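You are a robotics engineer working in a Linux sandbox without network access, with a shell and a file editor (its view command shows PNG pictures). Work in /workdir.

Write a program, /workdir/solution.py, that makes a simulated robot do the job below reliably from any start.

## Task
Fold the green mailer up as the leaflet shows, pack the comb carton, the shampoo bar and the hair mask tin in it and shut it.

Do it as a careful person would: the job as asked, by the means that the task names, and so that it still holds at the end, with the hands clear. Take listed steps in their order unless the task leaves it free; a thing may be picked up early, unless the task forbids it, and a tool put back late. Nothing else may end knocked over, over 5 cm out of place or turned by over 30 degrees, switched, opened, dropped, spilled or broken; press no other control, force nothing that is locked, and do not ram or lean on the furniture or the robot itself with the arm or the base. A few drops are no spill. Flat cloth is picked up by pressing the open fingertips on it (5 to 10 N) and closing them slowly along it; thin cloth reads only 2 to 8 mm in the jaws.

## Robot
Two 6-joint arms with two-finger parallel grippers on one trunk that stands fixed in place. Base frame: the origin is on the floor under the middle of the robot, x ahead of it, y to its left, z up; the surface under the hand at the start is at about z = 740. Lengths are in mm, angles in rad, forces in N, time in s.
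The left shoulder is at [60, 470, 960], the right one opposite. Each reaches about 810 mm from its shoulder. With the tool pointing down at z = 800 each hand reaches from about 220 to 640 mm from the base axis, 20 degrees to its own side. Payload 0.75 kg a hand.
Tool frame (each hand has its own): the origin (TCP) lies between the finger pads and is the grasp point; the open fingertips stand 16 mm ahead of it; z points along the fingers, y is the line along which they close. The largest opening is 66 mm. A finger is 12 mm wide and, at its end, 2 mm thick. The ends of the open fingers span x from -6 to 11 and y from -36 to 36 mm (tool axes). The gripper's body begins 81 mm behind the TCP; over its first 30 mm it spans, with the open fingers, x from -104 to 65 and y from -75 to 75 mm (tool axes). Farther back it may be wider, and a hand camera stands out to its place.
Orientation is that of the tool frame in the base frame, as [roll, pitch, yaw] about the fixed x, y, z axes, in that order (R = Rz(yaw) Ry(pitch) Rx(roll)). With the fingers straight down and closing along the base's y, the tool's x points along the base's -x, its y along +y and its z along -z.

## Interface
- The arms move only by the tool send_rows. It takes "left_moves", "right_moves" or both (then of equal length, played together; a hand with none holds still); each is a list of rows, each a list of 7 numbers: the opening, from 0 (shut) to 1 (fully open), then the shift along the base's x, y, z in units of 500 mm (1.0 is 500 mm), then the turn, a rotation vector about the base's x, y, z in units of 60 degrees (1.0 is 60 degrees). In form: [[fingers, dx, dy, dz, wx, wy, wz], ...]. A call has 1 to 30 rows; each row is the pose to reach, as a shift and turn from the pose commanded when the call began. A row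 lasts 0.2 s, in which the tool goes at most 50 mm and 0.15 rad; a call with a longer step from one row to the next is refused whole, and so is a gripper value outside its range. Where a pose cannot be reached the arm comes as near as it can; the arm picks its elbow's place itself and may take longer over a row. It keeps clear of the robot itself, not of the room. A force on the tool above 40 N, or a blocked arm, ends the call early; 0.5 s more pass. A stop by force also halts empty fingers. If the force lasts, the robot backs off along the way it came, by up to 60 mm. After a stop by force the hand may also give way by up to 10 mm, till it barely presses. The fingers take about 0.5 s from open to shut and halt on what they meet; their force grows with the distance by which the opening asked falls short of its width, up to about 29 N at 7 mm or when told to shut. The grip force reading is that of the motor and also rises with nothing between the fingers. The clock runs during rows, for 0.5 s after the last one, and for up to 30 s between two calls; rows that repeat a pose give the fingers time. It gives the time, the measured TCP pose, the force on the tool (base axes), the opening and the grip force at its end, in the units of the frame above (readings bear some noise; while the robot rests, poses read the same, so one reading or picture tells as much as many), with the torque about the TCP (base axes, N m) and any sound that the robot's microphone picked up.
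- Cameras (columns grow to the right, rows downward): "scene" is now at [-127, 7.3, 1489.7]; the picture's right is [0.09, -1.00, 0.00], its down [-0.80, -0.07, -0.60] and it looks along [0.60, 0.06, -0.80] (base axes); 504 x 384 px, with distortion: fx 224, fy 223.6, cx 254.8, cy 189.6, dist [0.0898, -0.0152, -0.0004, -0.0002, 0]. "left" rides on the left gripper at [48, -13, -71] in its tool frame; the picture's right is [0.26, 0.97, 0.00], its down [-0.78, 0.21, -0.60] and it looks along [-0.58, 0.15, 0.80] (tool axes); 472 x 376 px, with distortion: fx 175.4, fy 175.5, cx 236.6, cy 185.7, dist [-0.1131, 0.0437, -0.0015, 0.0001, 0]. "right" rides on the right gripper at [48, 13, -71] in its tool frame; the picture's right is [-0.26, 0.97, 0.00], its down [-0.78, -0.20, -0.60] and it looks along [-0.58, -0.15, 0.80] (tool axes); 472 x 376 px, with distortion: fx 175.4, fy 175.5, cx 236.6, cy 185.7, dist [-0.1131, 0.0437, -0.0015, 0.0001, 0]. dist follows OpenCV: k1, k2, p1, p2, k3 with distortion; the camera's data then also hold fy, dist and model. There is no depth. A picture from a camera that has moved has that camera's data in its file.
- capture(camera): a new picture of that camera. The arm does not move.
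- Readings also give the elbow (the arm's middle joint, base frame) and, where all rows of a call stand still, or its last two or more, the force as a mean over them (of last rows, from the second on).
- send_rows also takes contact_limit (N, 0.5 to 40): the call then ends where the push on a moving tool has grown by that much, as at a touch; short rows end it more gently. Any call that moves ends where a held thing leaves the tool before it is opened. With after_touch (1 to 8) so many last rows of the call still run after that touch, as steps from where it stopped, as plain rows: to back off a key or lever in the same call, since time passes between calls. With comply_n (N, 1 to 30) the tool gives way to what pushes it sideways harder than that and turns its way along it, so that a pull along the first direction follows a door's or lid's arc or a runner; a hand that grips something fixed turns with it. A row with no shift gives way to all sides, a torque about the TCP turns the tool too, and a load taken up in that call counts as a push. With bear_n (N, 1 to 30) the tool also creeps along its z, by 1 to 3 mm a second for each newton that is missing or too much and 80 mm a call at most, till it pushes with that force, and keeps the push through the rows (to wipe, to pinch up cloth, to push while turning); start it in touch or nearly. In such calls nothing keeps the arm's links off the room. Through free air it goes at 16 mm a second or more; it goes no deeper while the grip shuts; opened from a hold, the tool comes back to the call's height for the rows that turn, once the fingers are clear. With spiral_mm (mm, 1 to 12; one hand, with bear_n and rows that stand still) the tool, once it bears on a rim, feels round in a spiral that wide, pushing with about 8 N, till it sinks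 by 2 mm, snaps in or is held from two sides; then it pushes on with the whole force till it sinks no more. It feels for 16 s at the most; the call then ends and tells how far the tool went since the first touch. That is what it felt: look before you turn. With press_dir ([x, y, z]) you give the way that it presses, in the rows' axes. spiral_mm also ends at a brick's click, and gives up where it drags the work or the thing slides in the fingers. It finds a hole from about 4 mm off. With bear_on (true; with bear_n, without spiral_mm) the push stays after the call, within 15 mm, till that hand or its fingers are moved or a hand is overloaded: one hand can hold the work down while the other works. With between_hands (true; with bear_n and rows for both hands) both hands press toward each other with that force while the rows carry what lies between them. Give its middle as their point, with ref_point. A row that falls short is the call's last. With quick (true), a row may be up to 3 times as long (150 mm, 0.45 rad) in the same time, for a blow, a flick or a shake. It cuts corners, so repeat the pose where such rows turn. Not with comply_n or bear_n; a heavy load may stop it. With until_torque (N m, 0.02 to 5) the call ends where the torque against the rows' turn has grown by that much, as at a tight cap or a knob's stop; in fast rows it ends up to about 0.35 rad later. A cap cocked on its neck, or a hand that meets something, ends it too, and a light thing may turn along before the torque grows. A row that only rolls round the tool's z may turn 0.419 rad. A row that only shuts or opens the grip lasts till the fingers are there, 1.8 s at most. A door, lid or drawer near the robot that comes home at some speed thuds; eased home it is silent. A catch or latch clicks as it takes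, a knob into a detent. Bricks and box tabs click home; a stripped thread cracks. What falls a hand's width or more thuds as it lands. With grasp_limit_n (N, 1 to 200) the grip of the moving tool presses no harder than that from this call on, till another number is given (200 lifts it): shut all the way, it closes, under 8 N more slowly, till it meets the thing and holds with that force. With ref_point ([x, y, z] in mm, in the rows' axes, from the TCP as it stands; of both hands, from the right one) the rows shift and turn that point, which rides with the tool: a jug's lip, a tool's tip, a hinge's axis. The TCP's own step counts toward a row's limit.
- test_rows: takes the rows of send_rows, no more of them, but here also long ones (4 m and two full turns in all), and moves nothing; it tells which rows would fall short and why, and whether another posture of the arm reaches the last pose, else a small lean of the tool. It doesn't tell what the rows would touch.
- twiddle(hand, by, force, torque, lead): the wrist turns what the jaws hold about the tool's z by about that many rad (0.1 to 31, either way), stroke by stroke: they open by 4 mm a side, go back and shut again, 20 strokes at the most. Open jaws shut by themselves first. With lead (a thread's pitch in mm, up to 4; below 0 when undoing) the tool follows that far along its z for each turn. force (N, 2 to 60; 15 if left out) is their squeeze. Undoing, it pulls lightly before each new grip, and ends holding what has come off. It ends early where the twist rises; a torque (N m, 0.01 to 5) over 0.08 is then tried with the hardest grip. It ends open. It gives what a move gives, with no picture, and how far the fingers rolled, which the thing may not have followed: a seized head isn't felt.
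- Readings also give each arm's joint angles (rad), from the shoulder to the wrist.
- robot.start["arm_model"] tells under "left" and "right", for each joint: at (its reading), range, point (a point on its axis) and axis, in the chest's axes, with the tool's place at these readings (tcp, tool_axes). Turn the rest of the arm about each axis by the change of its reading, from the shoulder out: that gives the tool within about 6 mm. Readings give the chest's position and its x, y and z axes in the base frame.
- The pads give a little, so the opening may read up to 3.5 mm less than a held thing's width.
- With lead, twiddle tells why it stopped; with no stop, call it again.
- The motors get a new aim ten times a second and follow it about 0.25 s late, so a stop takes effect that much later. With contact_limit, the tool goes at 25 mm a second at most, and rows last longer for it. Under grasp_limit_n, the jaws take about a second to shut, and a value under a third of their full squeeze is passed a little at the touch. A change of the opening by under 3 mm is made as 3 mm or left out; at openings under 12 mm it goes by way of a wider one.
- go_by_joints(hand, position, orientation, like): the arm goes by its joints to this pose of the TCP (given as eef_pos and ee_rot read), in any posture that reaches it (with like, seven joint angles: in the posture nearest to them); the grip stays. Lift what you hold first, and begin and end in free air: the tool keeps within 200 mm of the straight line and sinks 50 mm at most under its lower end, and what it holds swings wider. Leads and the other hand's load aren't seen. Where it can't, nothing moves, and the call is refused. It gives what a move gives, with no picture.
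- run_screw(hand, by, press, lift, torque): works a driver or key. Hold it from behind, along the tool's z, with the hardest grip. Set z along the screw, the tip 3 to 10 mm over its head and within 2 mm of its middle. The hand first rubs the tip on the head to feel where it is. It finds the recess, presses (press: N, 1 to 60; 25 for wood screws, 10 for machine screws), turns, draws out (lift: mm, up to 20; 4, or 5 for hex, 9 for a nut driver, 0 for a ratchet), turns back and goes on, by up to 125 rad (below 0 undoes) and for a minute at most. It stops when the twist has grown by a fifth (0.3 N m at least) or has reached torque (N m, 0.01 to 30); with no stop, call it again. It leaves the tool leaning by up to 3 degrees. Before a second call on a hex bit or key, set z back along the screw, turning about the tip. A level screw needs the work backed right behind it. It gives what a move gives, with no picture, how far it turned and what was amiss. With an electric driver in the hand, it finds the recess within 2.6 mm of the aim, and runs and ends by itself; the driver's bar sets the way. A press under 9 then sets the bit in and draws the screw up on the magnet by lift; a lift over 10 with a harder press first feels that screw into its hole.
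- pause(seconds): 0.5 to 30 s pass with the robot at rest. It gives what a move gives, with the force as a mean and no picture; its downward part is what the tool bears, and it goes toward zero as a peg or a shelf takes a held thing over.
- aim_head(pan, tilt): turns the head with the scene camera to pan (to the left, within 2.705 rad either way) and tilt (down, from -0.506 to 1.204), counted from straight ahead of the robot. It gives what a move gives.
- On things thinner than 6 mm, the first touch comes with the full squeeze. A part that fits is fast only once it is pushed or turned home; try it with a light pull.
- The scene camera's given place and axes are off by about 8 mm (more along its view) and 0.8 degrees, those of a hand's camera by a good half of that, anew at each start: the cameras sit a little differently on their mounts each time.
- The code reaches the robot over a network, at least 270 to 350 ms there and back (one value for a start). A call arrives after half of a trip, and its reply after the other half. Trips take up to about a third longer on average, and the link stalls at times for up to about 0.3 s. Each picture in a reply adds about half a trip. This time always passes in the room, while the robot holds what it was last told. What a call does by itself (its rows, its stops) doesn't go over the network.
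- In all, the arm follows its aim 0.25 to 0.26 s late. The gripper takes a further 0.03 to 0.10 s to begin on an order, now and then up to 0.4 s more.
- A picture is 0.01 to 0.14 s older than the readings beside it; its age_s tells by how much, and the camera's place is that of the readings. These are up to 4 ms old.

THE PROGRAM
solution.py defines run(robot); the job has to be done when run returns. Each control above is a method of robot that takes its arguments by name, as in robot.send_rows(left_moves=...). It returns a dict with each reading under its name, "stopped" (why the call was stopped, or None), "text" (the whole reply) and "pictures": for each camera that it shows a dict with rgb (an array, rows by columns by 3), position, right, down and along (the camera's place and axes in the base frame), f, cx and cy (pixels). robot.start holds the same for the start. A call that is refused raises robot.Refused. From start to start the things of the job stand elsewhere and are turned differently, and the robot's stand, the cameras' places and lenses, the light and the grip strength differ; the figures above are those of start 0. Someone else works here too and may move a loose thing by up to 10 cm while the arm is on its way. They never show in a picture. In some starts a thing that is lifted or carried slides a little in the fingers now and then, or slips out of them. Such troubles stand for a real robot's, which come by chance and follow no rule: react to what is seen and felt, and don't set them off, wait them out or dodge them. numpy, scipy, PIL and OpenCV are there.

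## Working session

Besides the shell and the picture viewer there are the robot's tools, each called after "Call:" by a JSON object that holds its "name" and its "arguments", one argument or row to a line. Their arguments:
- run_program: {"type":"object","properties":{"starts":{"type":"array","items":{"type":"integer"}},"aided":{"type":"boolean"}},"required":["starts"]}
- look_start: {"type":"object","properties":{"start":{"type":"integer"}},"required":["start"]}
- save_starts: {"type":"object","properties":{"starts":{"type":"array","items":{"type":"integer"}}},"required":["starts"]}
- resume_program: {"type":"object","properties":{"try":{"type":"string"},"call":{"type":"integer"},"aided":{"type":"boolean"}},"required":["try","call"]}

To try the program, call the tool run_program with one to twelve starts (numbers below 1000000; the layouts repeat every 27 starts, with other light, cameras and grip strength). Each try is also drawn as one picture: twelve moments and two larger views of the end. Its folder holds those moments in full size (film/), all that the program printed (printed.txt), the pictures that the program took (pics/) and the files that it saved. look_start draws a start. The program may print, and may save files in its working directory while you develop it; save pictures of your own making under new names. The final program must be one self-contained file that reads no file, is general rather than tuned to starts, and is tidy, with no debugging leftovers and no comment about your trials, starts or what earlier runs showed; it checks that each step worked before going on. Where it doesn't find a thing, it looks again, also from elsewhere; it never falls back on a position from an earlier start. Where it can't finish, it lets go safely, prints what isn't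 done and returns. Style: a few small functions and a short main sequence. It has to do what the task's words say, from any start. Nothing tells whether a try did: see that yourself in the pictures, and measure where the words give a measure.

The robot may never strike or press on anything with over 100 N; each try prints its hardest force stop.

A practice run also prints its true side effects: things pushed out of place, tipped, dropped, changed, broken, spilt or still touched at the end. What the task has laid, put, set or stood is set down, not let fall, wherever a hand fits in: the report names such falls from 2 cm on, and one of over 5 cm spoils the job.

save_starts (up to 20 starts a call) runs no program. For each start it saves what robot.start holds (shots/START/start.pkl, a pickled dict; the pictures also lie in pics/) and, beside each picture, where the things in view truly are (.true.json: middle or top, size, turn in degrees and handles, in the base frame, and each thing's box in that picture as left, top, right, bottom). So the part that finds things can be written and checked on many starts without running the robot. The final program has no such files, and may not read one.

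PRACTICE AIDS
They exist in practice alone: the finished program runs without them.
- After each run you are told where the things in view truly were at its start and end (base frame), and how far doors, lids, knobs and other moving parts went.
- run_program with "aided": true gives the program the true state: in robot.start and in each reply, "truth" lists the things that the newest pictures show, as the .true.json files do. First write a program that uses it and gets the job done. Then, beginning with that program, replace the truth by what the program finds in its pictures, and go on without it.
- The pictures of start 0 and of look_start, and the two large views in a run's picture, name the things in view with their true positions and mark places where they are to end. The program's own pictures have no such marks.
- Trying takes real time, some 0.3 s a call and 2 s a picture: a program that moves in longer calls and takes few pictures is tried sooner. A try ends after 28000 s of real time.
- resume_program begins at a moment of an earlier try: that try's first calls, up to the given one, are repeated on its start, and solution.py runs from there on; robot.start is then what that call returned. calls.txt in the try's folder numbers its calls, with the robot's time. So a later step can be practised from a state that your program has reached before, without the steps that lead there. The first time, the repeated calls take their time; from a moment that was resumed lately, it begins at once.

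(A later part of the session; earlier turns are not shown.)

```bash
cd /workdir && cat src/a_geom.py src/b_arm.py src/c_model.py
```

```text
import cv2
import numpy as np
from scipy.ndimage import map_coordinates
from scipy.spatial.transform import Rotation

# ---------------------------------------------------------------- geometry

X, Y, Z = np.eye(3)
LEFT, RIGHT = HANDS = ("left", "right")
SIDE = {LEFT: 1, RIGHT: -1}
TABLE = 740.0
DOWN = np.diag([-1.0, 1.0, -1.0])


class Failed(Exception):
    """A step did not work and cannot be made good."""


def unit(v):
    v = np.asarray(v, float)
    return v / np.linalg.norm(v)


def turn(vector):
    return cv2.Rodrigues(np.asarray(vector, float))[0]


def rot(axis, degrees):
    return turn(unit(axis) * np.radians(degrees))


def turn_vector(R):
    return Rotation.from_matrix(R).as_rotvec()


def frame(z, x):
    z = unit(z)
    x = unit(np.asarray(x, float) - np.dot(x, z) * z)
    return np.column_stack([x, np.cross(z, x), z])


def pose(p=(0, 0, 0), R=np.eye(3)):
    T = np.eye(4)
    T[:3, :3], T[:3, 3] = R, p
    return T


def small(v):
    """The pose of a shift (mm) and a turn vector (degrees)."""
    return pose(v[:3], turn(np.radians(v[3:])))


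def flat(x, y, yaw):
    return pose([x, y, TABLE], rot(Z, yaw))


def inv(T):
    return pose(-T[:3, :3].T @ T[:3, 3], T[:3, :3].T)


def apply(T, points):
    return np.asarray(points, float) @ T[:3, :3].T + T[:3, 3]


def diff(A, B):
    """Shift (mm) and turn (degrees) from A to B, in their common axes."""
    return np.r_[B[:3, 3] - A[:3, 3], np.degrees(turn_vector(B[:3, :3] @ A[:3, :3].T))]


def local(A, B):
    return diff(np.eye(4), inv(A) @ B)


def between(A, B, u):
    d = diff(A, B) * u
    return pose(A[:3, 3] + d[:3], turn(np.radians(d[3:])) @ A[:3, :3])


def sin(degrees):
    return np.sin(np.radians(degrees))


def cos(degrees):
    return np.cos(np.radians(degrees))


def descend(residuals, x, rounds):
    """Gauss-Newton; after the first rounds, residuals far over 3 count less."""
    for i in range(rounds):
        r = residuals(x)
        J = np.column_stack([(residuals(x + e) - r) / 1e-3 for e in np.eye(len(x)) * 1e-3])
        w = 1 / np.hypot(1, r / 3) if i > 1 else np.ones(len(r))
        x = x - np.linalg.solve(J.T @ (J * w[:, None]), J.T @ (w * r))
    return x


# -------------------------------------------------------------- kinematics

LIMITS = np.array([[-3.054, 3.054], [-1.815, 1.222], [0.035, 3.107],
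                   [-3.054, 3.054], [-1.833, 2.199], [-3.054, 3.054]])
LINKS = np.array([[0, 0, 0], [59.6, 0, 300], [0, 0, 200], [0, 0, 100], [0, 0, 104.7], [0, 0, 95]])


def shoulder(hand):
    return np.array([60.0, 470.0 * SIDE[hand], 960.0])


def forward(hand, q):
    roll, p, R = -SIDE[hand] * Z, shoulder(hand), np.eye(3)
    for axis, angle, link in zip((roll, Y, Y, roll, Y, roll), q, LINKS):
        R = R @ turn(axis * angle)
        p = p + R @ link
    return pose(p, R)


def inverse(hand, T):
    """Joint angles for a tool pose; beyond its reach the arm is stretched out."""
    w = T[:3, 3] - 199.7 * T[:3, 2] - shoulder(hand)
    a, b, bend = np.hypot(59.6, 300), 300.0, np.arctan2(59.6, 300)
    d = min(np.linalg.norm(w), a + b - 1e-6)
    pan = np.arctan2(w[1], w[0])
    lift = np.arctan2(np.hypot(*w[:2]), w[2]) - np.arccos((a * a + d * d - b * b) / (2 * a * d)) - bend
    elbow = np.pi - np.arccos((a * a + b * b - d * d) / (2 * a * b)) + bend
    M = (turn(Z * pan) @ turn(Y * (lift + elbow))).T @ T[:3, :3]
    s = -SIDE[hand]
    return np.array([s * pan, lift, elbow, s * np.arctan2(M[1, 2], M[0, 2]),
                     np.arccos(np.clip(M[2, 2], -1, 1)), s * np.arctan2(M[2, 1], -M[2, 0])])


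def margin(q):
    """How far (rad) a posture is from the joints' ends, a straight elbow and a straight wrist."""
    return min((q - LIMITS[:, 0]).min(), (LIMITS[:, 1] - q).min(), q[2] - 0.3, q[4] - 0.1)


# ------------------------------------------------------------------ motion

CAMERA = {h: pose([48, -13 * s, -71], frame([-0.576, 0.153 * s, 0.803], [0.256 * s, 0.967, 0]))
          for h, s in SIDE.items()}
ERROR_SPREAD = np.array([1, 1, 1, 4, 2, 3] + [6] * 3 + [0.5] * 3 + [3] * 3 + [0.3] * 3, float)
OPEN = 66.0
STIFFNESS = np.degrees([4500, 4500, 4500, 2000, 2000, 2000])
TIP = np.array([2.5, 0, 16])
WORK = pose([330, 0, TABLE])


def true_tool(hand, q, errors):
    """Where the tool truly is at read joint angles, given the joint and stand errors."""
    return WORK @ small(errors[6:12]) @ inv(WORK) @ forward(hand, q + np.radians(errors[:6]))


def true_camera(hand, q, errors):
    return true_tool(hand, q, errors) @ CAMERA[hand] @ small(errors[12:])


def sag_and_friction(q):
    """By how much (rad) each joint hangs behind its command, and how wide its dead band is."""
    elbow = 306 * np.sin(q[1] + 0.196)
    load = 0.0078 * elbow + 0.0123 * (elbow + 300 * np.sin(q[1] + q[2]))
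    return (np.radians([0, 0.19 * load, 0.27, 0, 0, 0]),
            np.radians([0.15, 0.35 + 0.11 * load, 0.42, 0.15, 0.22, 0.22]))


class Arm:
    """One arm: its calibration, where it is meant to be, and what it was last told."""

    def __init__(self, name, reading):
        self.name = name
        self.errors = np.zeros(18)
        self.read(reading)
        self.aim = self.q.copy()
        self.sent = forward(name, self.q)
        self.trim = np.zeros(6)
        self.opening = OPEN
        self.push = np.zeros(3)

    def read(self, reading):
        axes = Rotation.from_euler("xyz", reading[self.name + "_ee_rot"]).as_matrix()
        self.q = inverse(self.name, pose(reading[self.name + "_eef_pos"], axes))
        self.gap = reading[self.name + "_finger_gap"]
        self.force = np.array(reading[self.name + "_wrist_force"])

    def joints(self, T):
        """The joint readings at which the tool truly stands at T."""
        stand = WORK @ small(self.errors[6:12]) @ inv(WORK)
        return inverse(self.name, inv(stand) @ T) - np.radians(self.errors[:6])

    @property
    def tool(self):
        return true_tool(self.name, self.q, self.errors)

    @property
    def goal(self):
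        return true_tool(self.name, self.aim, self.errors)

    def give(self, q, push):
        """By how much the joints have to be led for the fingertips to push with a force."""
        if not push.any():
            return np.zeros(6)
        tips = np.array([apply(forward(self.name, q + e), TIP) for e in np.eye(7, 6) * 1e-4])
        return (tips[:6] - tips[6]) / 1e-4 @ push / STIFFNESS

    def commands(self, start, rows):
        """Poses to command for queued rows: each joint is led by its sag, its friction and the push."""
        at, lead, poses = start, np.zeros(6), []
        for q, _, push in rows:
            sag, friction = sag_and_friction(q)
            q = q + self.give(q, push)
            moving = abs(q - at) > 0.0012
            lead, at = np.where(moving, np.sign(q - at), lead), np.where(moving, q, at)
            poses.append(forward(self.name, q - sag + self.trim + lead * friction))
        return poses


class Rig:
    """Both arms. Moves are queued as true tool poses and sent together."""

    def __init__(self, robot):
        self.robot = robot
        self.arms = {h: Arm(h, robot.start) for h in HANDS}
        self.queue, self.origin = [], None
        self.heard = ""

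    def __getitem__(self, hand):
        return self.arms[hand]

    def take(self, reply):
        self.reply = reply
        self.heard += "".join(line for line in reply["text"].splitlines() if line.startswith("heard"))
        for arm in self.arms.values():
            arm.read(reply)

    def home(self, hand, T):
        """Goes to a pose by the joints, which also tells exactly what is commanded."""
        self.run()
        arm = self[hand]
        self.take(self.robot.go_by_joints(hand=hand, position=T[:3, 3].tolist(),
                                          orientation=Rotation.from_matrix(T[:3, :3]).as_euler("xyz").tolist()))
        arm.sent, arm.aim = T, arm.q.copy()

    def go(self, paths, speed=120, opening=None, push=None, rest=0):
        """Queues a move. A path is a pose, reached straight, or a function of 0..1 that gives poses."""
        if not self.queue:
            self.origin = {h: self[h].aim + self[h].give(self[h].aim, self[h].push) for h in HANDS}
        tracks, cost = {}, np.zeros(24)
        for hand, path in paths.items():
            if not callable(path):
                path = lambda u, A=self[hand].goal, B=path: between(A, B, u)
            poses = [self[hand].goal] + [path(u) for u in np.arange(1, 25) / 24]
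            track = np.array([self[hand].aim] + [self[hand].joints(T) for T in poses[1:]])
            if min(map(margin, track[1:])) < 0.02 or abs(np.diff(track, axis=0)).max() > 1:
                raise Failed(f"the {hand} hand cannot reach {poses[-1][:3, 3].round()}")
            steps = np.array([diff(A, B) for A, B in zip(poses, poses[1:])])
            cost = np.max([cost, np.linalg.norm(steps[:, :3], axis=1) / (0.2 * speed),
                           np.linalg.norm(steps[:, 3:], axis=1) / min(5.0, 0.08 * speed),
                           abs(np.diff(track, axis=0)).max(1) / 0.2], axis=0)
            tracks[hand] = track
        for hand, width in (opening or {}).items():
            self[hand].opening = width
        for hand, force in (push or {}).items():
            self[hand].push = np.array(force, float)
        time = np.r_[0, np.cumsum(cost + 1e-6)]
        for t in np.linspace(0, time[-1], int(time[-1]) + 2)[1:].tolist() + [time[-1]] * rest:
            for hand, track in tracks.items():
                self[hand].aim = np.array([np.interp(t, time, joint) for joint in track.T])
            self.queue.append({h: (self[h].aim, self[h].opening, self[h].push) for h in HANDS})

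    def run(self, **options):
        """Sends what is queued."""
        queue, self.queue = self.queue, []
        if not queue:
            return
        poses = {h: [self[h].sent] + self[h].commands(self.origin[h], [row[h] for row in queue]) for h in HANDS}
        rows = []
        for i, row in enumerate(queue):
            steps = np.array([diff(poses[h][i], poses[h][i + 1]) for h in HANDS]).reshape(2, 2, 3)
            parts = int((np.linalg.norm(steps, axis=2) / [48, 8]).max()) + 1
            rows += [{h: (row[h][1], between(poses[h][i], poses[h][i + 1], (k + 1) / parts)) for h in HANDS}
                     for k in range(parts)]
        for i in range(0, len(rows), 30):
            moves = {}
            for hand, arm in self.arms.items():
                part = [row[hand] for row in rows[i:i + 30]]
                moves[hand + "_moves"] = [[width / OPEN, *diff(arm.sent, T) / [500, 500, 500, 60, 60, 60]]
                                          for width, T in part]
                arm.sent = part[-1][1]
            self.take(self.robot.send_rows(**moves, **options))
            if self.reply["stopped"] or "short by" in self.reply["text"]:
                raise Failed(self.reply["stopped"] or "short")

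    def settle(self, hand):
        """Lets a free hand come to rest, so that its next move is led from where it truly is."""
        self.go({}, rest=1)
        self.run()
        self[hand].aim = self[hand].q.copy()

    def look(self, camera):
        self.run()
        return self.robot.capture(camera=camera)["pictures"][camera]


# ------------------------------------------------------------ mailer model
# The mailer's own frame: origin under the middle of its floor, x to its right, y to its lid.

def mirrored(half):
    return half + [(-x, y) for x, y in half[::-1]]


def panel_table():
    """name: (parent, point of the crease, direction in which the panel lies from it, outline)."""
    table = {
        "floor": (None, (0, 0), (0, 1), mirrored([(93, -59), (93, 59)])),
        "front": ("floor", (0, -59), (0, -1), mirrored([(10, -130), (90, -130), (90, -59)])),
        "back": ("floor", (0, 59), (0, 1), mirrored([(90, 59), (90, 130)])),
        "lid": ("back", (0, 130), (0, 1), mirrored([(82, 130), (82, 245)])),
        "tuck": ("lid", (0, 245), (0, 1), mirrored([(76, 245), (76, 290), (73.6, 299), (67, 305.6), (58, 308)]))}
    ear = [(90, 62.5), (143, 62.5), (143, 111), (118, 126.5), (90, 128)]
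    for side, s in (("right", 1), ("left", -1)):
        for name, parent, outline in (
                ("front ear", "front", [(x, -y) for x, y in ear[::-1]]), ("back ear", "back", ear),
                ("outer", "floor", [(93, -60.5), (164, -60.5), (164, 60.5), (93, 60.5)]),
                ("top", side + " outer", [(164, -57), (171, -57), (171, 57), (164, 57)]),
                ("inner", side + " top", [(171, -55), (241, -55), (241, 55), (171, 55)]),
                ("wing", "lid", [(82, 133), (96, 136), (108, 142), (125, 157), (143, 180), (143, 215), (82, 237)])):
            table[f"{side} {name}"] = (parent, (s * outline[0][0], 0), (s, 0), [(s * x, y) for x, y in outline[::s]])
    return table


PANELS = panel_table()


def panel_poses(angles):
    """For each panel, the move from its place in the flat blank to its place at these crease angles."""
    poses = {None: np.eye(4)}
    for name, (parent, point, way, _) in PANELS.items():
        crease = pose([*point, 1.5])
        poses[name] = poses[parent] @ crease @ pose(R=rot([way[1], -way[0], 0], angles.get(name, 0))) @ inv(crease)
    return poses
```

```bash
cd /workdir && cat src/e_fold.py
```

```text
# ----------------------------------------------------------------- folding

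STATION_FRONT = flat(360, -50, -142)
STATION = {LEFT: flat(368, -60, -119), RIGHT: flat(385, 20, -78)}


def axes(lean, toward, camera):
    """Tool axes: the fingers point down, by lean degrees towards one compass direction; the camera is on another."""
    return rot(Z, toward) @ rot(Y, -lean) @ DOWN @ rot(Z, toward + 180 - camera)


def tip_at(point, R, tip=TIP):
    return pose(np.array(point, float) - R @ tip, R)


def lower_tip(R, opening):
    return TIP - np.sign(R[2, 1]) * (opening / 2 + 1) * Y


def mix(a, b, u):
    return a + (b - a) * u


def through(points, u):
    """The point at 0..1 of a line through evenly timed points."""
    return np.array([np.interp(u, np.linspace(0, 1, len(points)), column) for column in np.transpose(points)])


# Pushing the left back ear in: its angle, the tip's height, and the tool's lean, heading and camera side.
SWEEP = np.array([(0, 35, 52, 20, 172), (28, 35, 50, 30, 163), (50, 35, 41, 40, 150), (75, 35, 34, 50, 135),
                  (100, 36, 30, 60, 120), (130, 38, 30, 72, 105), (165, 40, 38, 78, 95)], float)


class Job:
    def __init__(self, rig, box):
        self.rig, self.box, self.angles = rig, box, {}

    def on(self, name, angles):
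        """The pose of a panel, with some creases at other angles than they have."""
        return self.box @ panel_poses({**self.angles, **angles})[name]

    def view(self, hand):
        picture = self.rig.look(hand)
        return View(picture, true_camera(hand, joints_of(hand, picture), self.rig[hand].errors))

    def locate(self, hands=HANDS, doubts={}, slide=10):
        """Corrects the mailer's pose and the doubtful crease angles from the hands' cameras."""
        views = [self.view(hand) for hand in hands]
        self.box, self.angles, self.errors, self.share = fit_mailer(views, self.box, self.angles, doubts, slide)

    def travel(self, hand, T, opening):
        self.rig.go({hand: by_joints(self.rig[hand], T)}, speed=200, opening={hand: opening})
        self.rig.settle(hand)

    def park(self, hand):
        self.rig.go({hand: by_joints(self.rig[hand], parked(hand))}, speed=200)

    def back_off(self, hand, distance=50, opening=None):
        arm = self.rig[hand]
        self.rig.go({}, opening={hand: arm.opening if opening is None else opening}, push={hand: [0, 0, 0]}, rest=1)
        self.rig.go({hand: arm.goal @ pose([0, 0, -distance])})

    def hold_floor(self, hand, x, y, R, force=17):
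        self.travel(hand, self.box @ tip_at([x, y, 85], R), 0)
        self.rig.go({hand: self.box @ tip_at([x, y, 2], R)})
        self.rig.go({}, push={hand: [0, 0, -force]}, rest=1)

    def peel_ear(self):
        """One fingertip presses beside the right back ear's crease, the other lifts its edge by friction."""
        rig, ear = self.rig, "right back ear"
        grip = lambda angle, z, shift: pose([0, 0, z]) @ self.on(ear, {ear: angle}) @ tip_at(
            [146.5 - shift, 88, 0], axes(2.9, 180, 270), TIP - 30 * Y)
        top = max(a for a in range(25, 51, 5) if a == 25 or margin(rig[RIGHT].joints(grip(a, 6, 0))) > 0.06)
        self.travel(RIGHT, grip(-1.5, 25, 0), 60)
        rig.go({RIGHT: grip(-1.5, -1, 0)}, speed=40)
        rig.go({}, push={RIGHT: [0, 0, -11]}, rest=1)
        self.note("down")
        rig.go({RIGHT: lambda u: grip(mix(-1.5, 2, u), -2, 2 * u)}, speed=4, opening={RIGHT: 40})
        rig.go({RIGHT: lambda u: grip(mix(2, top, u), -2, 2.5)}, speed=60)
        rig.run(grasp_limit_n=7)
        self.note("peeled %d" % top, RIGHT)
        rig.go({RIGHT: grip(top, 6, 2.5)}, opening={RIGHT: rig[RIGHT].gap + 6}, push={RIGHT: [0, 0, 0]}, rest=1)
        rig.go({RIGHT: grip(top / 2, 55, 0)})
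        rig.run(grasp_limit_n=200)
        self.angles[ear] = 18
        self.locate([RIGHT], {ear: 12})

    def ear_grip(self, angle, radius=37):
        ear = "right back ear"
        return self.on(ear, {ear: angle}) @ tip_at([90 + radius, 88, 1.5], axes(90, 180, 270))

    def pinch_ear(self):
        rig, R = self.rig, axes(50, 180, 270)
        low = lambda x, z: self.box @ tip_at([x, 88, z], R, lower_tip(R, 26))
        self.travel(RIGHT, low(152, 30), 26)
        rig.go({RIGHT: low(150, 5)}, speed=60)
        rig.go({RIGHT: low(129, 5)}, speed=40)
        self.note("under", RIGHT)
        rig.go({RIGHT: self.ear_grip(40)}, speed=20, opening={RIGHT: 0}, rest=2)
        self.note("pinched", RIGHT)
        rig.go({RIGHT: lambda u: self.ear_grip(mix(40, 90, u))})
        self.angles["right back ear"] = 90

    def carry(self, hand, goal, limit=None, lift=4):
        """Slides the held mailer over the table."""
        grip, start = inv(self.box) @ self.rig[hand].goal, self.box
        def way(u):
            box = between(start, goal, u)
            back = min(0, limit - apply(box, RIM)[:, 0].max()) if limit else 0
            return pose([back, 0, lift * min(1, 8 * u, 8 - 8 * u)]) @ box @ grip
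        self.rig.go({hand: way}, speed=70)
        self.box = way(1) @ inv(grip)

    def tilt(self, hand, point, axis, degrees, grip):
        """Tips the held mailer about a line of its own frame."""
        self.rig.go({hand: self.box @ pose(point, rot(axis, degrees)) @ pose(-np.array(point, float)) @ grip}, speed=50)

    def raise_front_wall(self):
        rig, R, x = self.rig, axes(50, 55, -35), -24
        grip = inv(self.box) @ rig[RIGHT].goal
        rig.go({RIGHT: self.ear_grip(120)}, rest=3)
        rig.go({RIGHT: self.box @ grip})
        low = lambda y, z: self.box @ tip_at([x, y, z], R, lower_tip(R, 40))
        self.travel(LEFT, low(-150, 35), 40)
        self.tilt(RIGHT, [0, 300, 0], X, -3.2, grip)
        rig.go({LEFT: low(-148, 4)}, speed=60)
        self.note("lifted", "scene", LEFT)
        rig.go({LEFT: low(-117, 4)}, speed=50)
        self.tilt(RIGHT, [0, 300, 0], X, 0, grip)
        self.back_off(RIGHT, 45, 24)
        self.angles.update({"front": 10, "right back ear": 59})
        self.box = self.box @ pose([-3, 4, 0])
        self.hold_floor(RIGHT, -12, 45, axes(25, -125, -35))
        self.locate(HANDS, {"front": 8, "right back ear": 10})
        arc = lambda angle, opening: self.box @ tip_at(
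            apply(panel_poses({"front": angle})["front"], [x, -117, -1]), R, lower_tip(R, opening))
        rig.go({LEFT: lambda u: arc(mix(10, 70, u), 40)}, speed=70)
        rig.go({LEFT: arc(75, 22)}, opening={LEFT: 22})
        self.angles["front"] = 70
        self.locate(HANDS, {"front": 10})
        self.angles["front"] = 160
        rig.go({LEFT: lambda u: arc(mix(75, 165, u), 22)}, speed=70, rest=15)
        self.note("over", RIGHT)
        self.angles["front"] = 85
        rig.go({LEFT: lambda u: arc(mix(165, 80, u), 22)}, speed=100)
        self.back_off(LEFT, 70)
        self.back_off(RIGHT, 100)
        self.locate(HANDS, {"front": 12, "left front ear": 8, "right front ear": 8})

    def back_grip(self, angle, lean=62, out=0):
        return self.on("back", {"back": angle}) @ tip_at([90, 66, 39], axes(lean, -90, 90)) @ pose([0, 0, -out])

    def raise_back_wall(self):
        """The right hand swings the wall up by its ear, and goes on holding that ear."""
        rig, ear = self.rig, "right back ear"
        aside = lambda x, z=0: self.box @ pose([x, 0, z]) @ inv(self.box)
        self.travel(RIGHT, aside(14, 45) @ self.back_grip(0, out=20), 60)
        self.locate(HANDS, {ear: 10})
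        rig.go({RIGHT: aside(14) @ self.back_grip(0)})
        self.angles[ear] = 90
        rig.go({RIGHT: self.back_grip(0)}, speed=30, opening={RIGHT: 30})
        rig.go({}, opening={RIGHT: 0}, rest=4)
        self.note("pinched", RIGHT, LEFT)
        for angle, force in ((45, 0), (70, 5), (92, 10)):
            start, self.angles["back"] = self.angles.get("back", 0), angle
            rig.go({RIGHT: lambda u: self.back_grip(mix(start, angle, u))}, speed=60, push={RIGHT: [0, 0, -force]})
            self.note("back %d" % angle, LEFT, RIGHT)
        self.angles["back"] = 90

    def swing_back(self, angle, force=0):
        """Turns the back wall by its held ear; the table bears the floor."""
        start = self.angles["back"]
        grip = inv(self.on("back", {})) @ self.rig[RIGHT].goal
        self.rig.go({RIGHT: lambda u: self.on("back", {"back": mix(start, angle, u)}) @ grip}, speed=70,
                    push={RIGHT: [0, 0, -min(force, 7)]})
        self.rig.go({}, push={RIGHT: [0, 0, -force]}, rest=1)
        self.angles["back"] = angle

    def fold_back_ear(self, hand):
        """Shut fingertips push the ear in from under the lid's wing, far enough for it to stay."""
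        rig, s, ear = self.rig, -SIDE[hand], hand + " back ear"
        def at(angle, out=0):
            height, lean, *ways = (np.interp(angle, SWEEP[:, 0], column) for column in SWEEP.T[1:])
            point = apply(panel_poses({**self.angles, ear: angle})[ear], [s * (132 + out), 59 + height, -5])
            return self.box @ tip_at(point, axes(lean, *(90 + s * (90 - np.array(ways)))))
        start = self.angles.get(ear, 0) - 16
        self.travel(hand, pose([0, 0, 40]) @ at(start, 25), 0)
        rig.go({hand: at(start)})
        for end, wall, force in ((65, 92, 22), (110, 87, 10), (165, 92, 22)):
            if hand == LEFT:
                self.swing_back(wall, force)
            self.angles[ear] = end
            rig.go({hand: lambda u: at(mix(start, end, u))}, speed=70, rest=5 * (end == 165))
            self.note("ear %d" % end, hand)
            start = end
        self.angles[ear] = 95
        rig.go({hand: lambda u: at(mix(165, 110, u))})
        rig.go({hand: pose([0, 0, 60]) @ at(105)})
        self.locate([hand], {"back": 3})

    def fold_front_ear(self, hand, most=162):
        """Pinches the ear from above and turns it in, far enough for it to stay."""
        rig, ear = self.rig, hand + " front ear"
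        grip = lambda angle, up=0: pose([0, 0, up]) @ self.on(ear, {ear: angle}) @ tip_at(
            [-SIDE[hand] * 129, -110, 1.5], rot(Z, SIDE[hand] * 11) @ axes(90, 90, 0))
        start = self.angles.get(ear, 0)
        self.travel(hand, grip(start, 45), 44)
        self.locate(HANDS, {ear: 8, "front": 3})
        start = self.angles[ear]
        rig.go({hand: grip(start)}, speed=60)
        rig.go({}, opening={hand: 0}, rest=4)
        self.note("pinched", hand)
        for a, b in ((start, 45), (45, 100), (100, 140), (140, most)):
            self.angles[ear] = b
            rig.go({hand: lambda u: grip(mix(a, b, u))}, rest=5 * (b == most))
            self.note("ear %d" % b, hand)
        self.angles[ear] = 85
        rig.go({hand: lambda u: grip(mix(most, 85, u))})
        rig.go({}, opening={hand: 14}, rest=2)
        rig.go({hand: grip(85, 45)})
        self.note("done", hand)

    def side_pose(self, hand, x, z, lean=43, opening=0):
        """The tool with its inner fingertip x out from the middle and z high, leaning outwards."""
        s = -SIDE[hand]
        R = rot(X, 8) @ axes(lean, 90 + 90 * s, 90 - s * np.interp(lean, [0, 30, 43], [0, 35, 90]))
        return self.box @ tip_at([s * x, -10, z], R, TIP - s * np.sign(R[0, 1]) * opening / 2 * Y)

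    def follow(self, hand, keys, steps):
        for u in np.arange(1, steps + 1) / steps:
            key = through(keys, u)
            self.rig.go({hand: self.side_pose(hand, *key)}, speed=100, opening={hand: key[3]})

    def curl_side(self, hand):
        rig, s = self.rig, -SIDE[hand]
        other = HANDS[hand == LEFT]
        outer, top, inner = (f"{hand} {name}" for name in ("outer", "top", "inner"))
        at = lambda *key: self.side_pose(hand, *key)
        arc = lambda angle, r: (96 + r * cos(angle), r * sin(angle), 43, 0)
        grip = inv(self.box) @ rig[other].goal
        self.travel(hand, at(262, 45), 0)
        self.tilt(other, [-s * 93, 0, 0], Y, -s * 5, grip)
        rig.go({hand: at(258, 5)}, speed=60)
        rig.go({hand: at(230, 5)}, speed=50)
        rig.go({hand: at(*arc(12, 132))}, speed=50)
        self.tilt(other, [-s * 93, 0, 0], Y, 0, grip)
        self.note("under", hand)
        self.angles[outer] = 90
        self.follow(hand, [arc(*point) for point in ((12, 132), (28, 126), (42, 110), (55, 85), (68, 62), (80, 58), (92, 55))], 18)
        self.note("outer", hand)
        self.follow(hand, [arc(92, 55), (100, 112, 34, 0), (98, 114, 30, 64)], 8)
        self.angles.update({top: 45, inner: 45})
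        self.follow(hand, [(98, 114, 30, 64), (75, 110, 28, 64), (52, 97, 25, 64), (38, 80, 22, 64)], 9)
        self.note("over", hand, other)
        self.angles.update({top: 90, inner: 90})

    def press_home(self, hand):
        """Pushes the pinched double wall down till both its tabs have clicked."""
        rig = self.rig
        rig[hand].aim = rig[hand].q.copy()
        for opening, force in ((0, 20), (7, 20), (7, 26)):
            rig.go({}, opening={hand: opening}, rest=3)
            rig.go({}, push={hand: [0, 0, -force]}, rest=6)
            self.note("pressed", hand)
            rig.go({}, push={hand: [0, 0, -5]}, opening={hand: opening}, rest=1)
            if rig.heard.count("click") >= 2:
                break
        rig.go({}, opening={hand: 0}, rest=3)
        rig.heard = ""
```

```bash
cd /workdir && cat src/c_see.py src/c_track.py src/d_cal.py
```

```text
# ------------------------------------------------------------------ vision
# The mailer's own frame: origin under the middle of its floor, x to its right, y to its lid.

CARD = 3.0
HALF_OUTLINE = [
    [(10, -130), (90, -130)], [(92, -128), (118, -126.5), (143, -111), (143, -62.5)],
    [(145, -60.5), (164, -60.5)], [(172, -55), (241, -55), (241, -46)], [(241, -17), (241, 17)],
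    [(241, 46), (241, 55), (172, 55)], [(164, 60.5), (145, 60.5)],
    [(143, 62.5), (143, 111), (118, 126.5), (98, 128)],
    [(96, 136), (108, 142), (125, 157), (143, 180), (143, 215), (83, 237)],
    [(76, 247), (76, 290), (73.6, 299), (67, 305.6), (58, 308), (0, 308)]]


def outline_points(step=3.0):
    """Points on the flat blank's rim, and the rim's outward normals there."""
    points, normals = [], []
    for line in HALF_OUTLINE:
        for a, b in zip(np.array(line[:-1], float), np.array(line[1:], float)):
            n, d = max(int(np.linalg.norm(b - a) / step), 1), unit(b - a)
            for x, y in a + (np.arange(n)[:, None] + 0.5) / n * (b - a):
                points += [[x, y, CARD], [-x, y, CARD]]
                normals += [[d[1], -d[0], 0], [-d[1], -d[0], 0]]
    return np.array(points), np.array(normals)


RIM, RIM_OUT = outline_points()


def camera_pose(picture):
    return pose(picture["position"], frame(picture["along"], picture["right"]))


def project(picture, camera, points):
    """Pixels of points, for a camera whose pose is given in the points' frame."""
    p = apply(inv(camera), points)
    depth = np.maximum(p[..., 2], 1e-3)
    x, y = np.clip(p[..., 0] / depth, -9, 9), np.clip(p[..., 1] / depth, -9, 9)
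    k1, k2, p1, p2, _ = picture.get("dist", np.zeros(5))
    r = x * x + y * y
    k = 1 + k1 * np.minimum(r, 4) + k2 * np.minimum(r, 4) ** 2
    u = x * k + 2 * p1 * x * y + p2 * (r + 2 * x * x)
    v = y * k + p1 * (r + 2 * y * y) + 2 * p2 * x * y
    return np.stack([u * picture["f"] + picture["cx"], v * picture.get("fy", picture["f"]) + picture["cy"]], -1)


def sample(image, pixels, outside=0.0):
    return map_coordinates(image, [pixels[..., 1], pixels[..., 0]], order=1, cval=outside)


def greenness(picture):
    """Above 0.1 on the mailer, under -0.06 on the wood, near 0 on the robot."""
    rgb = cv2.GaussianBlur(picture["rgb"].astype(np.float32), (0, 0), 0.6)
    return (rgb[..., 1] - rgb[..., 0]) / (rgb[..., 1] + rgb[..., 0] + 25)


def rim_score(picture, cameras, inset):
    """For each camera pose (mailer's frame), how much of the rim has green inside and wood outside."""
    signed = cv2.GaussianBlur(np.clip((greenness(picture) - 0.02) * 10, -1, 1), (0, 0), 1.5)
    pairs = RIM[::3] + np.array([-inset, inset])[:, None, None] * RIM_OUT[::3]
    values = sample(signed, np.array([project(picture, C, pairs) for C in cameras]))
    return (np.maximum(values[:, 0], 0) * np.maximum(-values[:, 1], 0)).sum(1)


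def grid(*axes):
    return np.stack(np.meshgrid(*axes), -1).reshape(-1, len(axes))


def find_rim(picture, camera, green, reach):
    """The rim points that show near their projections: (points, pixels, normals in the picture)."""
    pixels = project(picture, camera, RIM)
    along = project(picture, camera, RIM + np.cross(RIM_OUT, Z)) - pixels
    normals = along[:, ::-1] * [1, -1] / (np.linalg.norm(along, axis=1, keepdims=True) + 1e-9)
    normals *= np.sign(np.sum(normals * (project(picture, camera, RIM + RIM_OUT) - pixels), 1, keepdims=True))
    s = np.arange(-reach - 2, reach + 2.01, 0.5)
    g = sample(green, pixels[:, None] + s[:, None] * normals[:, None], np.nan)
    drop = np.nan_to_num(np.where((g[:, :-8] > 0.1) & (g[:, 8:] < -0.05), g[:, 3:-5] - g[:, 5:-3], 0))
    weight = drop * (abs(np.arange(drop.shape[1]) - drop.argmax(1)[:, None]) <= 2)
    found = drop.max(1) > 0.03
    shift = (weight * s[4:-4]).sum(1)[found] / weight.sum(1)[found]
    return RIM[found], pixels[found] + shift[:, None] * normals[found], normals[found]


def fit_blank(picture, camera, reaches=(10, 7, 5, 3, 3)):
    """The camera's pose in the flat blank's frame, a whitening matrix of its error, and the points that fit."""
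    green = greenness(picture)
    for reach in reaches:
        points, pixels, normals = find_rim(picture, camera, green, reach)
        off = lambda C: np.sum((project(picture, C, points) - pixels) * normals, 1)
        for _ in range(3):
            r = off(camera)
            J = np.column_stack([(off(camera @ small(e)) - r) / 0.01 for e in np.eye(6) * 0.01])
            w = 1 / (1 + (5 * r / reach) ** 2)
            H = J.T @ (J * w[:, None]) + np.eye(6) * 0.01
            camera = camera @ small(-np.linalg.solve(H, J.T @ (w * r)))
    spread = np.linalg.inv(H) * 1.2 + np.diag([0.5, 0.5, 0.5, 0.1, 0.1, 0.1]) ** 2
    return camera, np.linalg.cholesky(np.linalg.inv(spread)).T, int((abs(r) < 0.8).sum())


def blank_from_scene(picture):
    """The flat blank's pose in the base frame, or None."""
    camera = camera_pose(picture)
    cells = np.c_[grid(np.arange(100, 640, 8.0), np.arange(-600, 400, 8.0)), np.zeros(68 * 125) + TABLE]
    green = cells[sample(greenness(picture), project(picture, camera, cells)) > 0.1]
    if len(green) < 300:
        return None
    best = np.r_[np.median(green[:, :2], axis=0) - [40, 0], -90]
    for shift, angle, count, inset in ((75, 60, 13, 18), (14, 10, 7, 12), (4, 3, 7, 10)):
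        steps = np.linspace(-1, 1, count)
        tried = best + grid(steps * shift, steps * shift, steps * angle)
        score = rim_score(picture, [inv(flat(*t)) @ camera for t in tried], inset)
        best = tried[score.argmax()]
    return best if score.max() > 15 else None


def blank_from_hand(picture, camera, doubt):
    """Fits the blank from a camera pose (blank's frame) whose axes may be off by doubt degrees."""
    for span, count, inset in ((doubt, int(doubt) + 2, 9), (1.5, 4, 6)):
        steps = np.linspace(-span, span, count)
        tried = [camera @ small(np.r_[0, 0, 0, t]) for t in grid(steps, steps, steps)]
        camera = tried[rim_score(picture, tried, inset).argmax()]
    return fit_blank(picture, camera)


# ------------------------------------------- the partly folded mailer's pose

def rays_of(picture, pixels):
    """Unit rays, in the camera's axes, through pixels."""
    if not len(pixels):
        return np.zeros((0, 3))
    K = np.array([[picture["f"], 0, picture["cx"]], [0, picture.get("fy", picture["f"]), picture["cy"]], [0, 0, 1]])
    flat_rays = cv2.undistortPointsIter(np.array(pixels, float).reshape(-1, 1, 2), K, np.array(picture["dist"], float),
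                                        None, None, (cv2.TERM_CRITERIA_COUNT, 20, 0))[:, 0]
    rays = np.c_[flat_rays, np.ones(len(flat_rays))]
    return rays / np.linalg.norm(rays, axis=1, keepdims=True)


def green_border(picture, most=500):
    """The pixels at which the mailer's green meets the table's wood, and the way out of the green there."""
    green = greenness(picture)
    mask = np.uint8(green > 0.03)
    rows, columns = np.nonzero(mask - cv2.erode(mask, cv2.getStructuringElement(cv2.MORPH_CROSS, (3, 3))))
    slope = np.stack(np.gradient(cv2.GaussianBlur(green, (0, 0), 1.3))[::-1], -1)[rows, columns]
    out = -slope / (np.linalg.norm(slope, axis=1, keepdims=True) + 1e-9)
    pixels = np.c_[columns, rows]
    line = lambda steps: pixels[:, None] + np.array(steps)[:, None] * out[:, None]
    g = sample(green, line([-2, 3, 5, 7]), np.nan)
    d = sample(picture["rgb"] @ np.array([-1.0, 1, 0]), line(np.arange(-2, 3.1, 0.5)))
    inside = np.clip((d - d[:, -1:]) / np.maximum(d[:, :1] - d[:, -1:], 1), 0, 1).sum(1) * 0.5 - 2.25
    good = np.flatnonzero((g[:, 0] > 0.1) & (g[:, 1:].max(1) < -0.05))
    good = good[::len(good) // most + 1]
    return pixels[good] + inside[good, None] * out[good], out[good]


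SLOTS = [[(x - 2.4, y - 13), (x + 2.4, y - 13), (x + 2.4, y + 13), (x - 2.4, y + 13)]
         for x in (-85.9, 85.9) for y in (-31.5, 31.5)]
CORNERS = np.array([[[*outline[min(i, len(outline) - 1)], 0, 1] for i in range(10)]
                    for outline in SLOTS + [panel[3] for panel in PANELS.values()]], float)


def beyond(poses, eye, rays):
    """By what angle each ray from eye passes outside each panel; below 0 it meets the panel."""
    poses = poses[[0] * len(SLOTS) + list(range(len(poses)))]
    facing = np.sign(np.einsum("pi,pi->p", eye - poses[:, :3, 3], poses[:, :3, 2]) - CARD / 2)
    corners = CORNERS + np.where(facing > 0, CARD, 0)[:, None, None] * np.array([0, 0, 1, 0])
    corners = np.einsum("pij,pkj->pki", poses[:, :3], corners) - eye
    normals = np.cross(corners, np.roll(corners, -1, 1)) * facing[:, None, None]
    size = np.linalg.norm(normals, axis=2, keepdims=True)
    slots, panels = np.split((normals / (size + 1e-9) @ rays.T - (size < 1e-6)).max(1), [len(SLOTS)])
    panels[0] = np.maximum(panels[0], -slots.min(0))
    return panels


class View:
    """A picture with the true pose of its camera."""

    def __init__(self, picture, camera):
        self.picture, self.camera = picture, camera
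        border, out = green_border(picture)
        self.rays = rays_of(picture, border)
        self.out = rays_of(picture, border + out) - self.rays
        self.pixel = np.linalg.norm(self.out, axis=1)

    def misses(self, poses, shift=np.zeros(6), step=0.0):
        """By how many pixels the border, moved out by step, lies outside the panels."""
        camera = self.camera @ small(shift)
        rays = self.rays + np.reshape(step, (-1, 1)) * self.out
        return beyond(poses, camera[:3, 3], rays @ camera[:3, :3].T).min(0) / self.pixel


def placed(box, angles):
    poses = panel_poses(angles)
    return box @ np.array([poses[name] for name in PANELS])


def fit_mailer(views, box, angles, doubts, slide=10):
    """The pose and crease angles that fit the views, their standard errors, and the share of the border that fits."""
    names = list(doubts)
    scale = np.array([slide, slide, slide / 2.5] + [doubts[name] for name in names])
    n, wobble = len(scale), np.array([0.7] * 3 + [0.2] * 3)

    def state(x):
        dx, dy, yaw, *folds = x[:n] * scale
        return (box @ small([dx, dy, 0, 0, 0, yaw]),
                {**angles, **{name: angles.get(name, 0) + fold for name, fold in zip(names, folds)}})

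    x = np.zeros(n + 6 * len(views))
    for width in (16, 16, 12, 8, 8, 5, 3, 2, 1.5, 1.5):
        models = [placed(*state(x + e)) for e in np.eye(n + 1, len(x), -1) * 0.01]
        H, slope, fitting = np.eye(len(x)), x.copy(), []
        for i, view in enumerate(views):
            own = slice(n + 6 * i, n + 6 * i + 6)
            r = view.misses(models[0], x[own] * wobble)
            J = np.zeros((len(r), len(x)))
            J[:, :n] = np.transpose([view.misses(model, x[own] * wobble) - r for model in models[1:]]) / 0.01
            J[:, own] = np.transpose([view.misses(models[0], (x[own] + e) * wobble) - r for e in np.eye(6) * 0.1]) / 0.1
            open_beyond = view.misses(models[0], x[own] * wobble, 4 - np.minimum(r, 0)) > np.maximum(r, 0) + 1
            w = open_beyond / (1 + (r / width) ** 2) ** 2 / (2 + width) ** 2 * (abs(J).max(1, initial=0) < 150)
            H += J.T @ (J * w[:, None])
            slope += J.T @ (w * r)
            fitting += list(open_beyond & (abs(r) < 2))
        x -= np.linalg.solve(H, slope)
    errors = np.sqrt(np.diag(np.linalg.inv(H)))[:n] * scale
    return *state(x), dict(zip(["x", "y", "yaw"] + names, errors)), np.mean(fitting or 0)


# ------------------------------------------------------------- calibration

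# Views of the blank: point looked at (mailer's frame), distance, lean outwards, lean aside, roll.
VIEWS = [(0, 40, 300, 5, 0, 0), (0, 0, 210, 25, 30, 30), (0, 60, 200, 25, 25, 100), (0, 100, 230, 25, -5, 150),
         (0, 40, 190, 30, -30, 70), (0, 20, 200, 10, -25, -30), (0, 60, 220, 10, 0, -110)]
HULL = np.array([[0, y, 16] for y in (-36, 36)] + [[-104, y, z] for y in (-25, 25) for z in (-81, -140)]
                + [[x, y, z] for x in (-35, 35) for y in (-75, 75) for z in (-81, -125)] + [[65, 0, -70]])


def leaning(hand, point, out, aside=0, roll=0):
    """Tool axes that lean away from the shoulder by out degrees, as seen from there towards point."""
    x, y = (point - shoulder(hand))[:2]
    return turn(Z * np.arctan2(y, x)) @ rot(Y, -out) @ rot(X, aside) @ DOWN @ rot(Z, roll)


def parked(hand):
    point = np.array([340.0, 340.0 * SIDE[hand], 980.0])
    return pose(point, leaning(hand, point, 10))


def view_pose(arm, target, distance, out, aside, roll, floor=TABLE + 50):
    """A pose from which the hand's camera has target in the half of its picture that the fingers leave free."""
    for more in range(0, 60, 5):
        R = leaning(arm.name, target, out + more, aside, roll)
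        camera = pose(R=R) @ CAMERA[arm.name]
        T = pose(target - apply(camera, distance * unit([0, -0.4, 1])), R)
        hull = apply(T, HULL)
        T[2, 3] += max(0, floor - hull[:, 2].min(), 880 - hull[hull[:, 0] < 215, 2].min(initial=880))
        if margin(arm.joints(T)) > 0.12 and hull[:, 0].max() < 630:
            return T
    return None


def by_joints(arm, T):
    """A path to T that is straight in the joints."""
    a, b, errors = arm.aim.copy(), arm.joints(T), arm.errors.copy()
    return lambda u: true_tool(arm.name, a + u * (b - a), errors)


def joints_of(hand, picture):
    return inverse(hand, camera_pose(picture) @ inv(CAMERA[hand]))


class Survey:
    """Finds the arms' errors and the flat blank's poses from the hand cameras' views of the blank."""

    def __init__(self, rig, blank):
        self.rig, self.guess = rig, np.array(blank)
        self.blanks, self.views = [np.array(blank)], []

    @property
    def blank(self):
        return flat(*self.blanks[-1])

    def add(self, hand, picture):
        q = joints_of(hand, picture)
        known = sum(view[0] == hand for view in self.views)
        camera = inv(self.blank) @ true_camera(hand, q, self.rig[hand].errors)
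        camera, weights, count = blank_from_hand(picture, camera, (9, 7, 5, 3)[min(known, 3)])
        if count < 130:
            return False
        self.views.append((hand, q, camera, weights, len(self.blanks) - 1))
        self.solve()
        return True

    def solve(self):
        def residuals(x):
            errors, blanks = dict(zip(HANDS, x[:36].reshape(2, 18) * ERROR_SPREAD)), x[36:].reshape(-1, 3)
            return np.concatenate(
                [x[:36], (blanks[0] - self.guess) / [12, 12, 1], (blanks - self.blanks).ravel() / 100]
                + [W @ local(flat(*blanks[i]) @ C, true_camera(h, q, errors[h])) for h, q, C, W, i in self.views])

        start = np.concatenate([self.rig[h].errors / ERROR_SPREAD for h in HANDS] + self.blanks)
        x = descend(residuals, start, 4)
        for hand, errors in zip(HANDS, x[:36].reshape(2, 18)):
            self.rig[hand].errors = errors * ERROR_SPREAD
        self.blanks = list(x[36:].reshape(-1, 3))
        self.misfit = residuals(x)

    def look_round(self, hand, views):
        arm, good = self.rig[hand], 0
        for x, y, distance, out, aside, roll in views:
            s = SIDE[hand]
            T = view_pose(arm, apply(self.blank, [x, y, 0]), distance, out, aside * s, roll * s)
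            if T is not None:
                self.rig.go({hand: by_joints(arm, T)}, speed=200, rest=1)
                good += self.add(hand, self.rig.look(hand))
        return good


def calibrate(rig):
    for hand in HANDS:
        rig.home(hand, parked(hand))
    blank = blank_from_scene(rig.look("scene"))
    survey = Survey(rig, blank)
    for hand in (RIGHT, LEFT):
        survey.look_round(hand, VIEWS)
        rig.go({hand: by_joints(rig[hand], parked(hand))}, speed=200)
    rig.run()
    return survey
```

```bash
cd /workdir && cat e29.py e30.py e32.py; cat dry.py; cat runs/051*/out.txt; tail -c 1500 runs/051*/calls.txt; cat pv.sh
```

```text
def main(rig,j):
    j.angles.update({'left front ear':-20,'right front ear':-20}); j.carry(RIGHT,STATION[LEFT],lift=6)
    j.travel(LEFT,j.box@tip_at([-190,-20,130],axes(20,40,130)),0); j.swing_back(92,22); j.note('up')
    j.locate(); 
    j.fold_back_ear(LEFT); keep(rig,j=j); j.swing_back(70,4); j.fold_front_ear(LEFT); j.swing_back(83,7); j.note('eased'); j.locate(HANDS,{'back':4}); keep(rig,j=j)
    j.fold_side(LEFT); keep(rig,j=j)
    rig.go({},opening={LEFT:40},rest=4); j.note('open',LEFT,RIGHT)
def run(robot): dev(robot,main)
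def main(rig,j):
    j.swing_back(40,2); j.fold_front_ear(LEFT); j.swing_back(83,7); j.note('eased'); j.locate(HANDS,{'back':4}); keep(rig,j=j)
    j.fold_side(LEFT); keep(rig,j=j)
    rig.go({},opening={LEFT:40},rest=4); j.note('open',LEFT,RIGHT)
def run(robot): dev(robot,main)
def main(rig,j):
    j.locate(HANDS,{'back':4}); j.press_home(LEFT); j.back_off(RIGHT,70,16); j.angles['right back ear']=65; j.locate(HANDS,{'back':4,'right back ear':10}); 
    j.carry(LEFT,STATION[LEFT],lift=2); rig.go({},push={LEFT:[0,0,-10]},rest=1); j.locate(); keep(rig,j=j)
    j.fold_back_ear(RIGHT); keep(rig,j=j); j.fold_front_ear(RIGHT); keep(rig,j=j)
    rig.go({},push={LEFT:[0,0,0]},rest=1); j.park(RIGHT); j.carry(LEFT,STATION[RIGHT]); rig.go({},push={LEFT:[0,0,-6]},rest=1); 
    j.travel(RIGHT,j.box@tip_at([190,-20,130],axes(20,140,50)),0); j.locate(HANDS,{'back':3}); keep(rig,j=j)
    j.fold_side(RIGHT); keep(rig,j=j)
def run(robot): dev(robot,main)
# dry.py exp.py [RUN CALL]: plays an experiment on an ideal robot and reports the least clearances
import sys,pickle,glob,io
src=''.join(open(f).read() for f in sorted(glob.glob('src/*.py'))+['dev.py',sys.argv[1]]); open('/tmp/dry_src.py','w').write(src); exec(compile(src,'/tmp/dry_src.py','exec'))
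h=open('hand.py').read(); exec(h[h.index('def boxpts'):])
from scipy.spatial import cKDTree
DRY=True
run_,call=(sys.argv[2:4] or ('011',32))
k=_U(io.BytesIO(pickle.load(open(glob.glob(f'runs/{run_}*')[0]+'/states.pkl','rb'))[int(call)])).load()
LOW={}; WORST=[9,'']; ROWS=[0]; ANG={}; 
def dry_run(self,**o):
    q,self.queue=self.queue,[]; ROWS[0]+=len(q)
    for row in q:
        P={}
        for h in HANDS:
            T=true_tool(h,row[h][0],self[h].errors); H=handpts(row[h][1]); p=P[h]=apply(T,np.vstack(list(H.values()))); m=(p[:,2]>780)&(p[:,2]<850)
            for n,v in ((h[0]+'.margin',_margin(row[h][0])*100),(h[0]+'.plat',p[m,0].min(initial=999)),(h[0]+'.far',-p[:,0].max()),(h[0]+'.low',apply(T,np.vstack([H[k] for k in('rail','mount','cam')]))[:,2].min()-740)): LOW[n]=min(LOW.get(n,1e9),v)
            if _margin(row[h][0])<min(.15,WORST[0]): WORST[:]=_margin(row[h][0]),h[0]+str(np.degrees(row[h][0]).astype(int))
        LOW['hh']=min(LOW.get('hh',1e9),cKDTree(P[LEFT]).query(P[RIGHT][::3])[0].min())
    for h in HANDS: self[h].q=self[h].aim.copy()
Rig.run=dry_run; Rig.look=lambda s,c:s.run()
_margin=margin; margin=lambda q:1
JOB=[k.get('j')]; _ji=Job.__init__
def ji(s,*a): _ji(s,*a); JOB[0]=s
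Job.__init__=ji; _go=Rig.go; HIT={}
def go(self,paths,*a,**kw):
    n0=len(self.queue); _go(self,paths,*a,**kw); j=JOB[0]
    if j is None: return
    for h in HANDS:
        if h not in paths: continue
        for c in [c for row in self.queue[n0:][::-2] for c in clear(inv(j.box)@true_tool(h,row[h][0],self[h].errors),self[h].opening,j.angles,lim=10) if not c.startswith('fing') or not any(w in c for w in('ear','outer','top','inner'))]:
            n,v=c.rsplit(' ',1); 
            if h in paths and len(paths)==1: HIT[h[0]+'.'+n]=min(HIT.get(h[0]+'.'+n,99),int(v))
Rig.go=go
def tell(rig,label='',cams=(),B=None):
    rig.run(); bad={k:int(v) for k,v in LOW.items() if v<{'margin':15,'plat':205,'far':-600,'low':25,'hh':30}[k.split('.')[-1]]}
    bad.update(HIT); HIT.clear()
    if bad: print('%5.0fs'%(ROWS[0]*.2),label,bad,WORST[1])
    WORST[:]=9,''
    LOW.clear()
def keep(rig,**k): tell(rig,'keep')
say=lambda *a: print(*a) if not str(a[0]).startswith('  ') else None
main(**k); tell(k['rig'],'end'); print('rows time',ROWS[0]*.2)
[183 379s] under box[389, 22, 742] -78 t0 | F87 B86 rfe85 lbe89 LO90 LT80 LI99 RO11 RT6 RI5 | l [-93   2  26] e[-4 -1 -5] F[-10  16   5] g8 | r [227 -11  26] e[ 2 -1 -1] F[  9   3 -10] g0
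[185 384s] outer box[391, 24, 742] -78 t0 | F87 rfe89 lbe89 rbe89 LO90 LT80 LI99 RO88 RT11 RI3 | l [-94   4  26] e[-5  0 -5] F[1 1 0] g8 | r [97 -8 54] e[ 3  2 -1] F[ -8 -11   6] g0
[188 389s] over box[391, 23, 741] -78 t0 | F87 lfe89 rfe90 lbe89 rbe90 LO90 LT80 LI99 RO90 RT69 RI13 | l [-94   3  26] e[-5  0 -5] F[ 1  1 -1] g8 | r [ 67 -20  69] e[2 2 1] F[ -9 -14   4] g64
KEPT at call 188
[190 392s] k box[391, 23, 741] -78 t0 | F87 lfe89 rfe90 lbe89 rbe90 LO90 LT80 LI99 RO90 RT99 RI23 | l [-94   3  26] e[-5  0 -5] F[0 1 0] g8 | r [ 66 -11  37] e[-1  2  3] F[ -9 -14   5] g62
[192 395s] k box[390, 23, 742] -78 t0 | F87 B86 lfe89 rfe89 lbe89 rbe89 LO89 LT80 LI99 RO90 RT99 RI55 | l [-93   2  26] e[-4 -1 -5] F[-1  0  0] g8 | r [ 75 -10  14] e[-1  0  3] F[ -9 -12   4] g40
Traceback (most recent call last):
  File "solution.py", line 986, in dev
    k=_U(io.BytesIO(zlib.decompress(base64.b64decode(st[1])))).load(); k['rig'].robot=spy; k['rig'].reply=robot.start; fn(**k)
                                                                                                                       ~~^^^^^
  File "solution.py", line 1015, in main
    j.follow(h,keys,6); j.note('k',h)
                        ~~~~~~^^^^^^^
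  File "solution.py", line 994, in _note
    tell(self.rig,label,cams,self.box)
    ~~~~^^^^^^^^^^^^^^^^^^^^^^^^^^^^^^
  File "solution.py", line 962, in tell
    rig.run(); r=rig.robot; n0=r.n
    ~~~~~~~^^
  File "solution.py", line 288, in run
    raise Failed(self.reply["stopped"] or "short")
<run_path>.Failed: stopped in row 6 (right hand): the held thing left the tool; the commanded pose is now the measured one

7.5 s capture
123 269.7 s send_rows
124 270.1 s capture
125 272.3 s send_rows
126 272.7 s capture
127 276.2 s send_rows
128 276.6 s capture
129 279.4 s send_rows
130 279.8 s capture
131 280.3 s capture
132 283.4 s send_rows
133 283.8 s capture
134 286.6 s send_rows
135 287.0 s capture
136 289.0 s send_rows
137 289.4 s capture
138 289.9 s capture
139 290.4 s capture
140 290.9 s capture
141 291.4 s capture
142 295.0 s send_rows
143 295.3 s capture
144 299.3 s send_rows
145 299.7 s capture
146 303.1 s send_rows
147 303.4 s capture
148 303.9 s capture
149 305.6 s send_rows
150 306.0 s capture
151 306.5 s capture
152 311.6 s send_rows
153 313.7 s send_rows
154 314.0 s capture
155 316.4 s send_rows
156 316.9 s capture
157 320.1 s send_rows
158 320.4 s capture
159 323.2 s send_rows
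160 323.6 s capture
161 328.7 s send_rows
162 329.1 s capture
163 329.6 s capture
164 333.1 s send_rows
165 333.4 s capture
166 337.4 s send_rows
167 337.7 s capture
168 341.1 s send_rows
169 341.5 s capture
170 344.3 s send_rows
171 344.7 s capture
172 347.7 s send_rows
173 348.1 s capture
174 353.5 s send_rows
175 353.9 s capture
176 361.0 s send_rows
177 368.1 s send_rows
178 370.2 s send_rows
179 370.5 s capture
180 371.0 s capture
181 374.9 s send_rows
182 378.6 s send_rows
183 379.0 s capture
184 383.8 s send_rows
185 384.1 s capture
186 389.4 s send_rows
187 389.8 s capture
188 390.3 s capture
189 392.5 s send_rows
190 392.9 s capture
191 395.2 s send_rows
192 395.5 s capture
193 398.4 s send_rows
#!/bin/bash
# pv.sh pattern N cols scale : montage of the last N pictures of the last run
d=$(ls -d /workdir/runs/* | tail -1); python3 mont.py v/a.png ${3:-3} ${4:-0.9} $(ls $d/pics/*.png | grep -E "$1" | tail -${2:-6})
```

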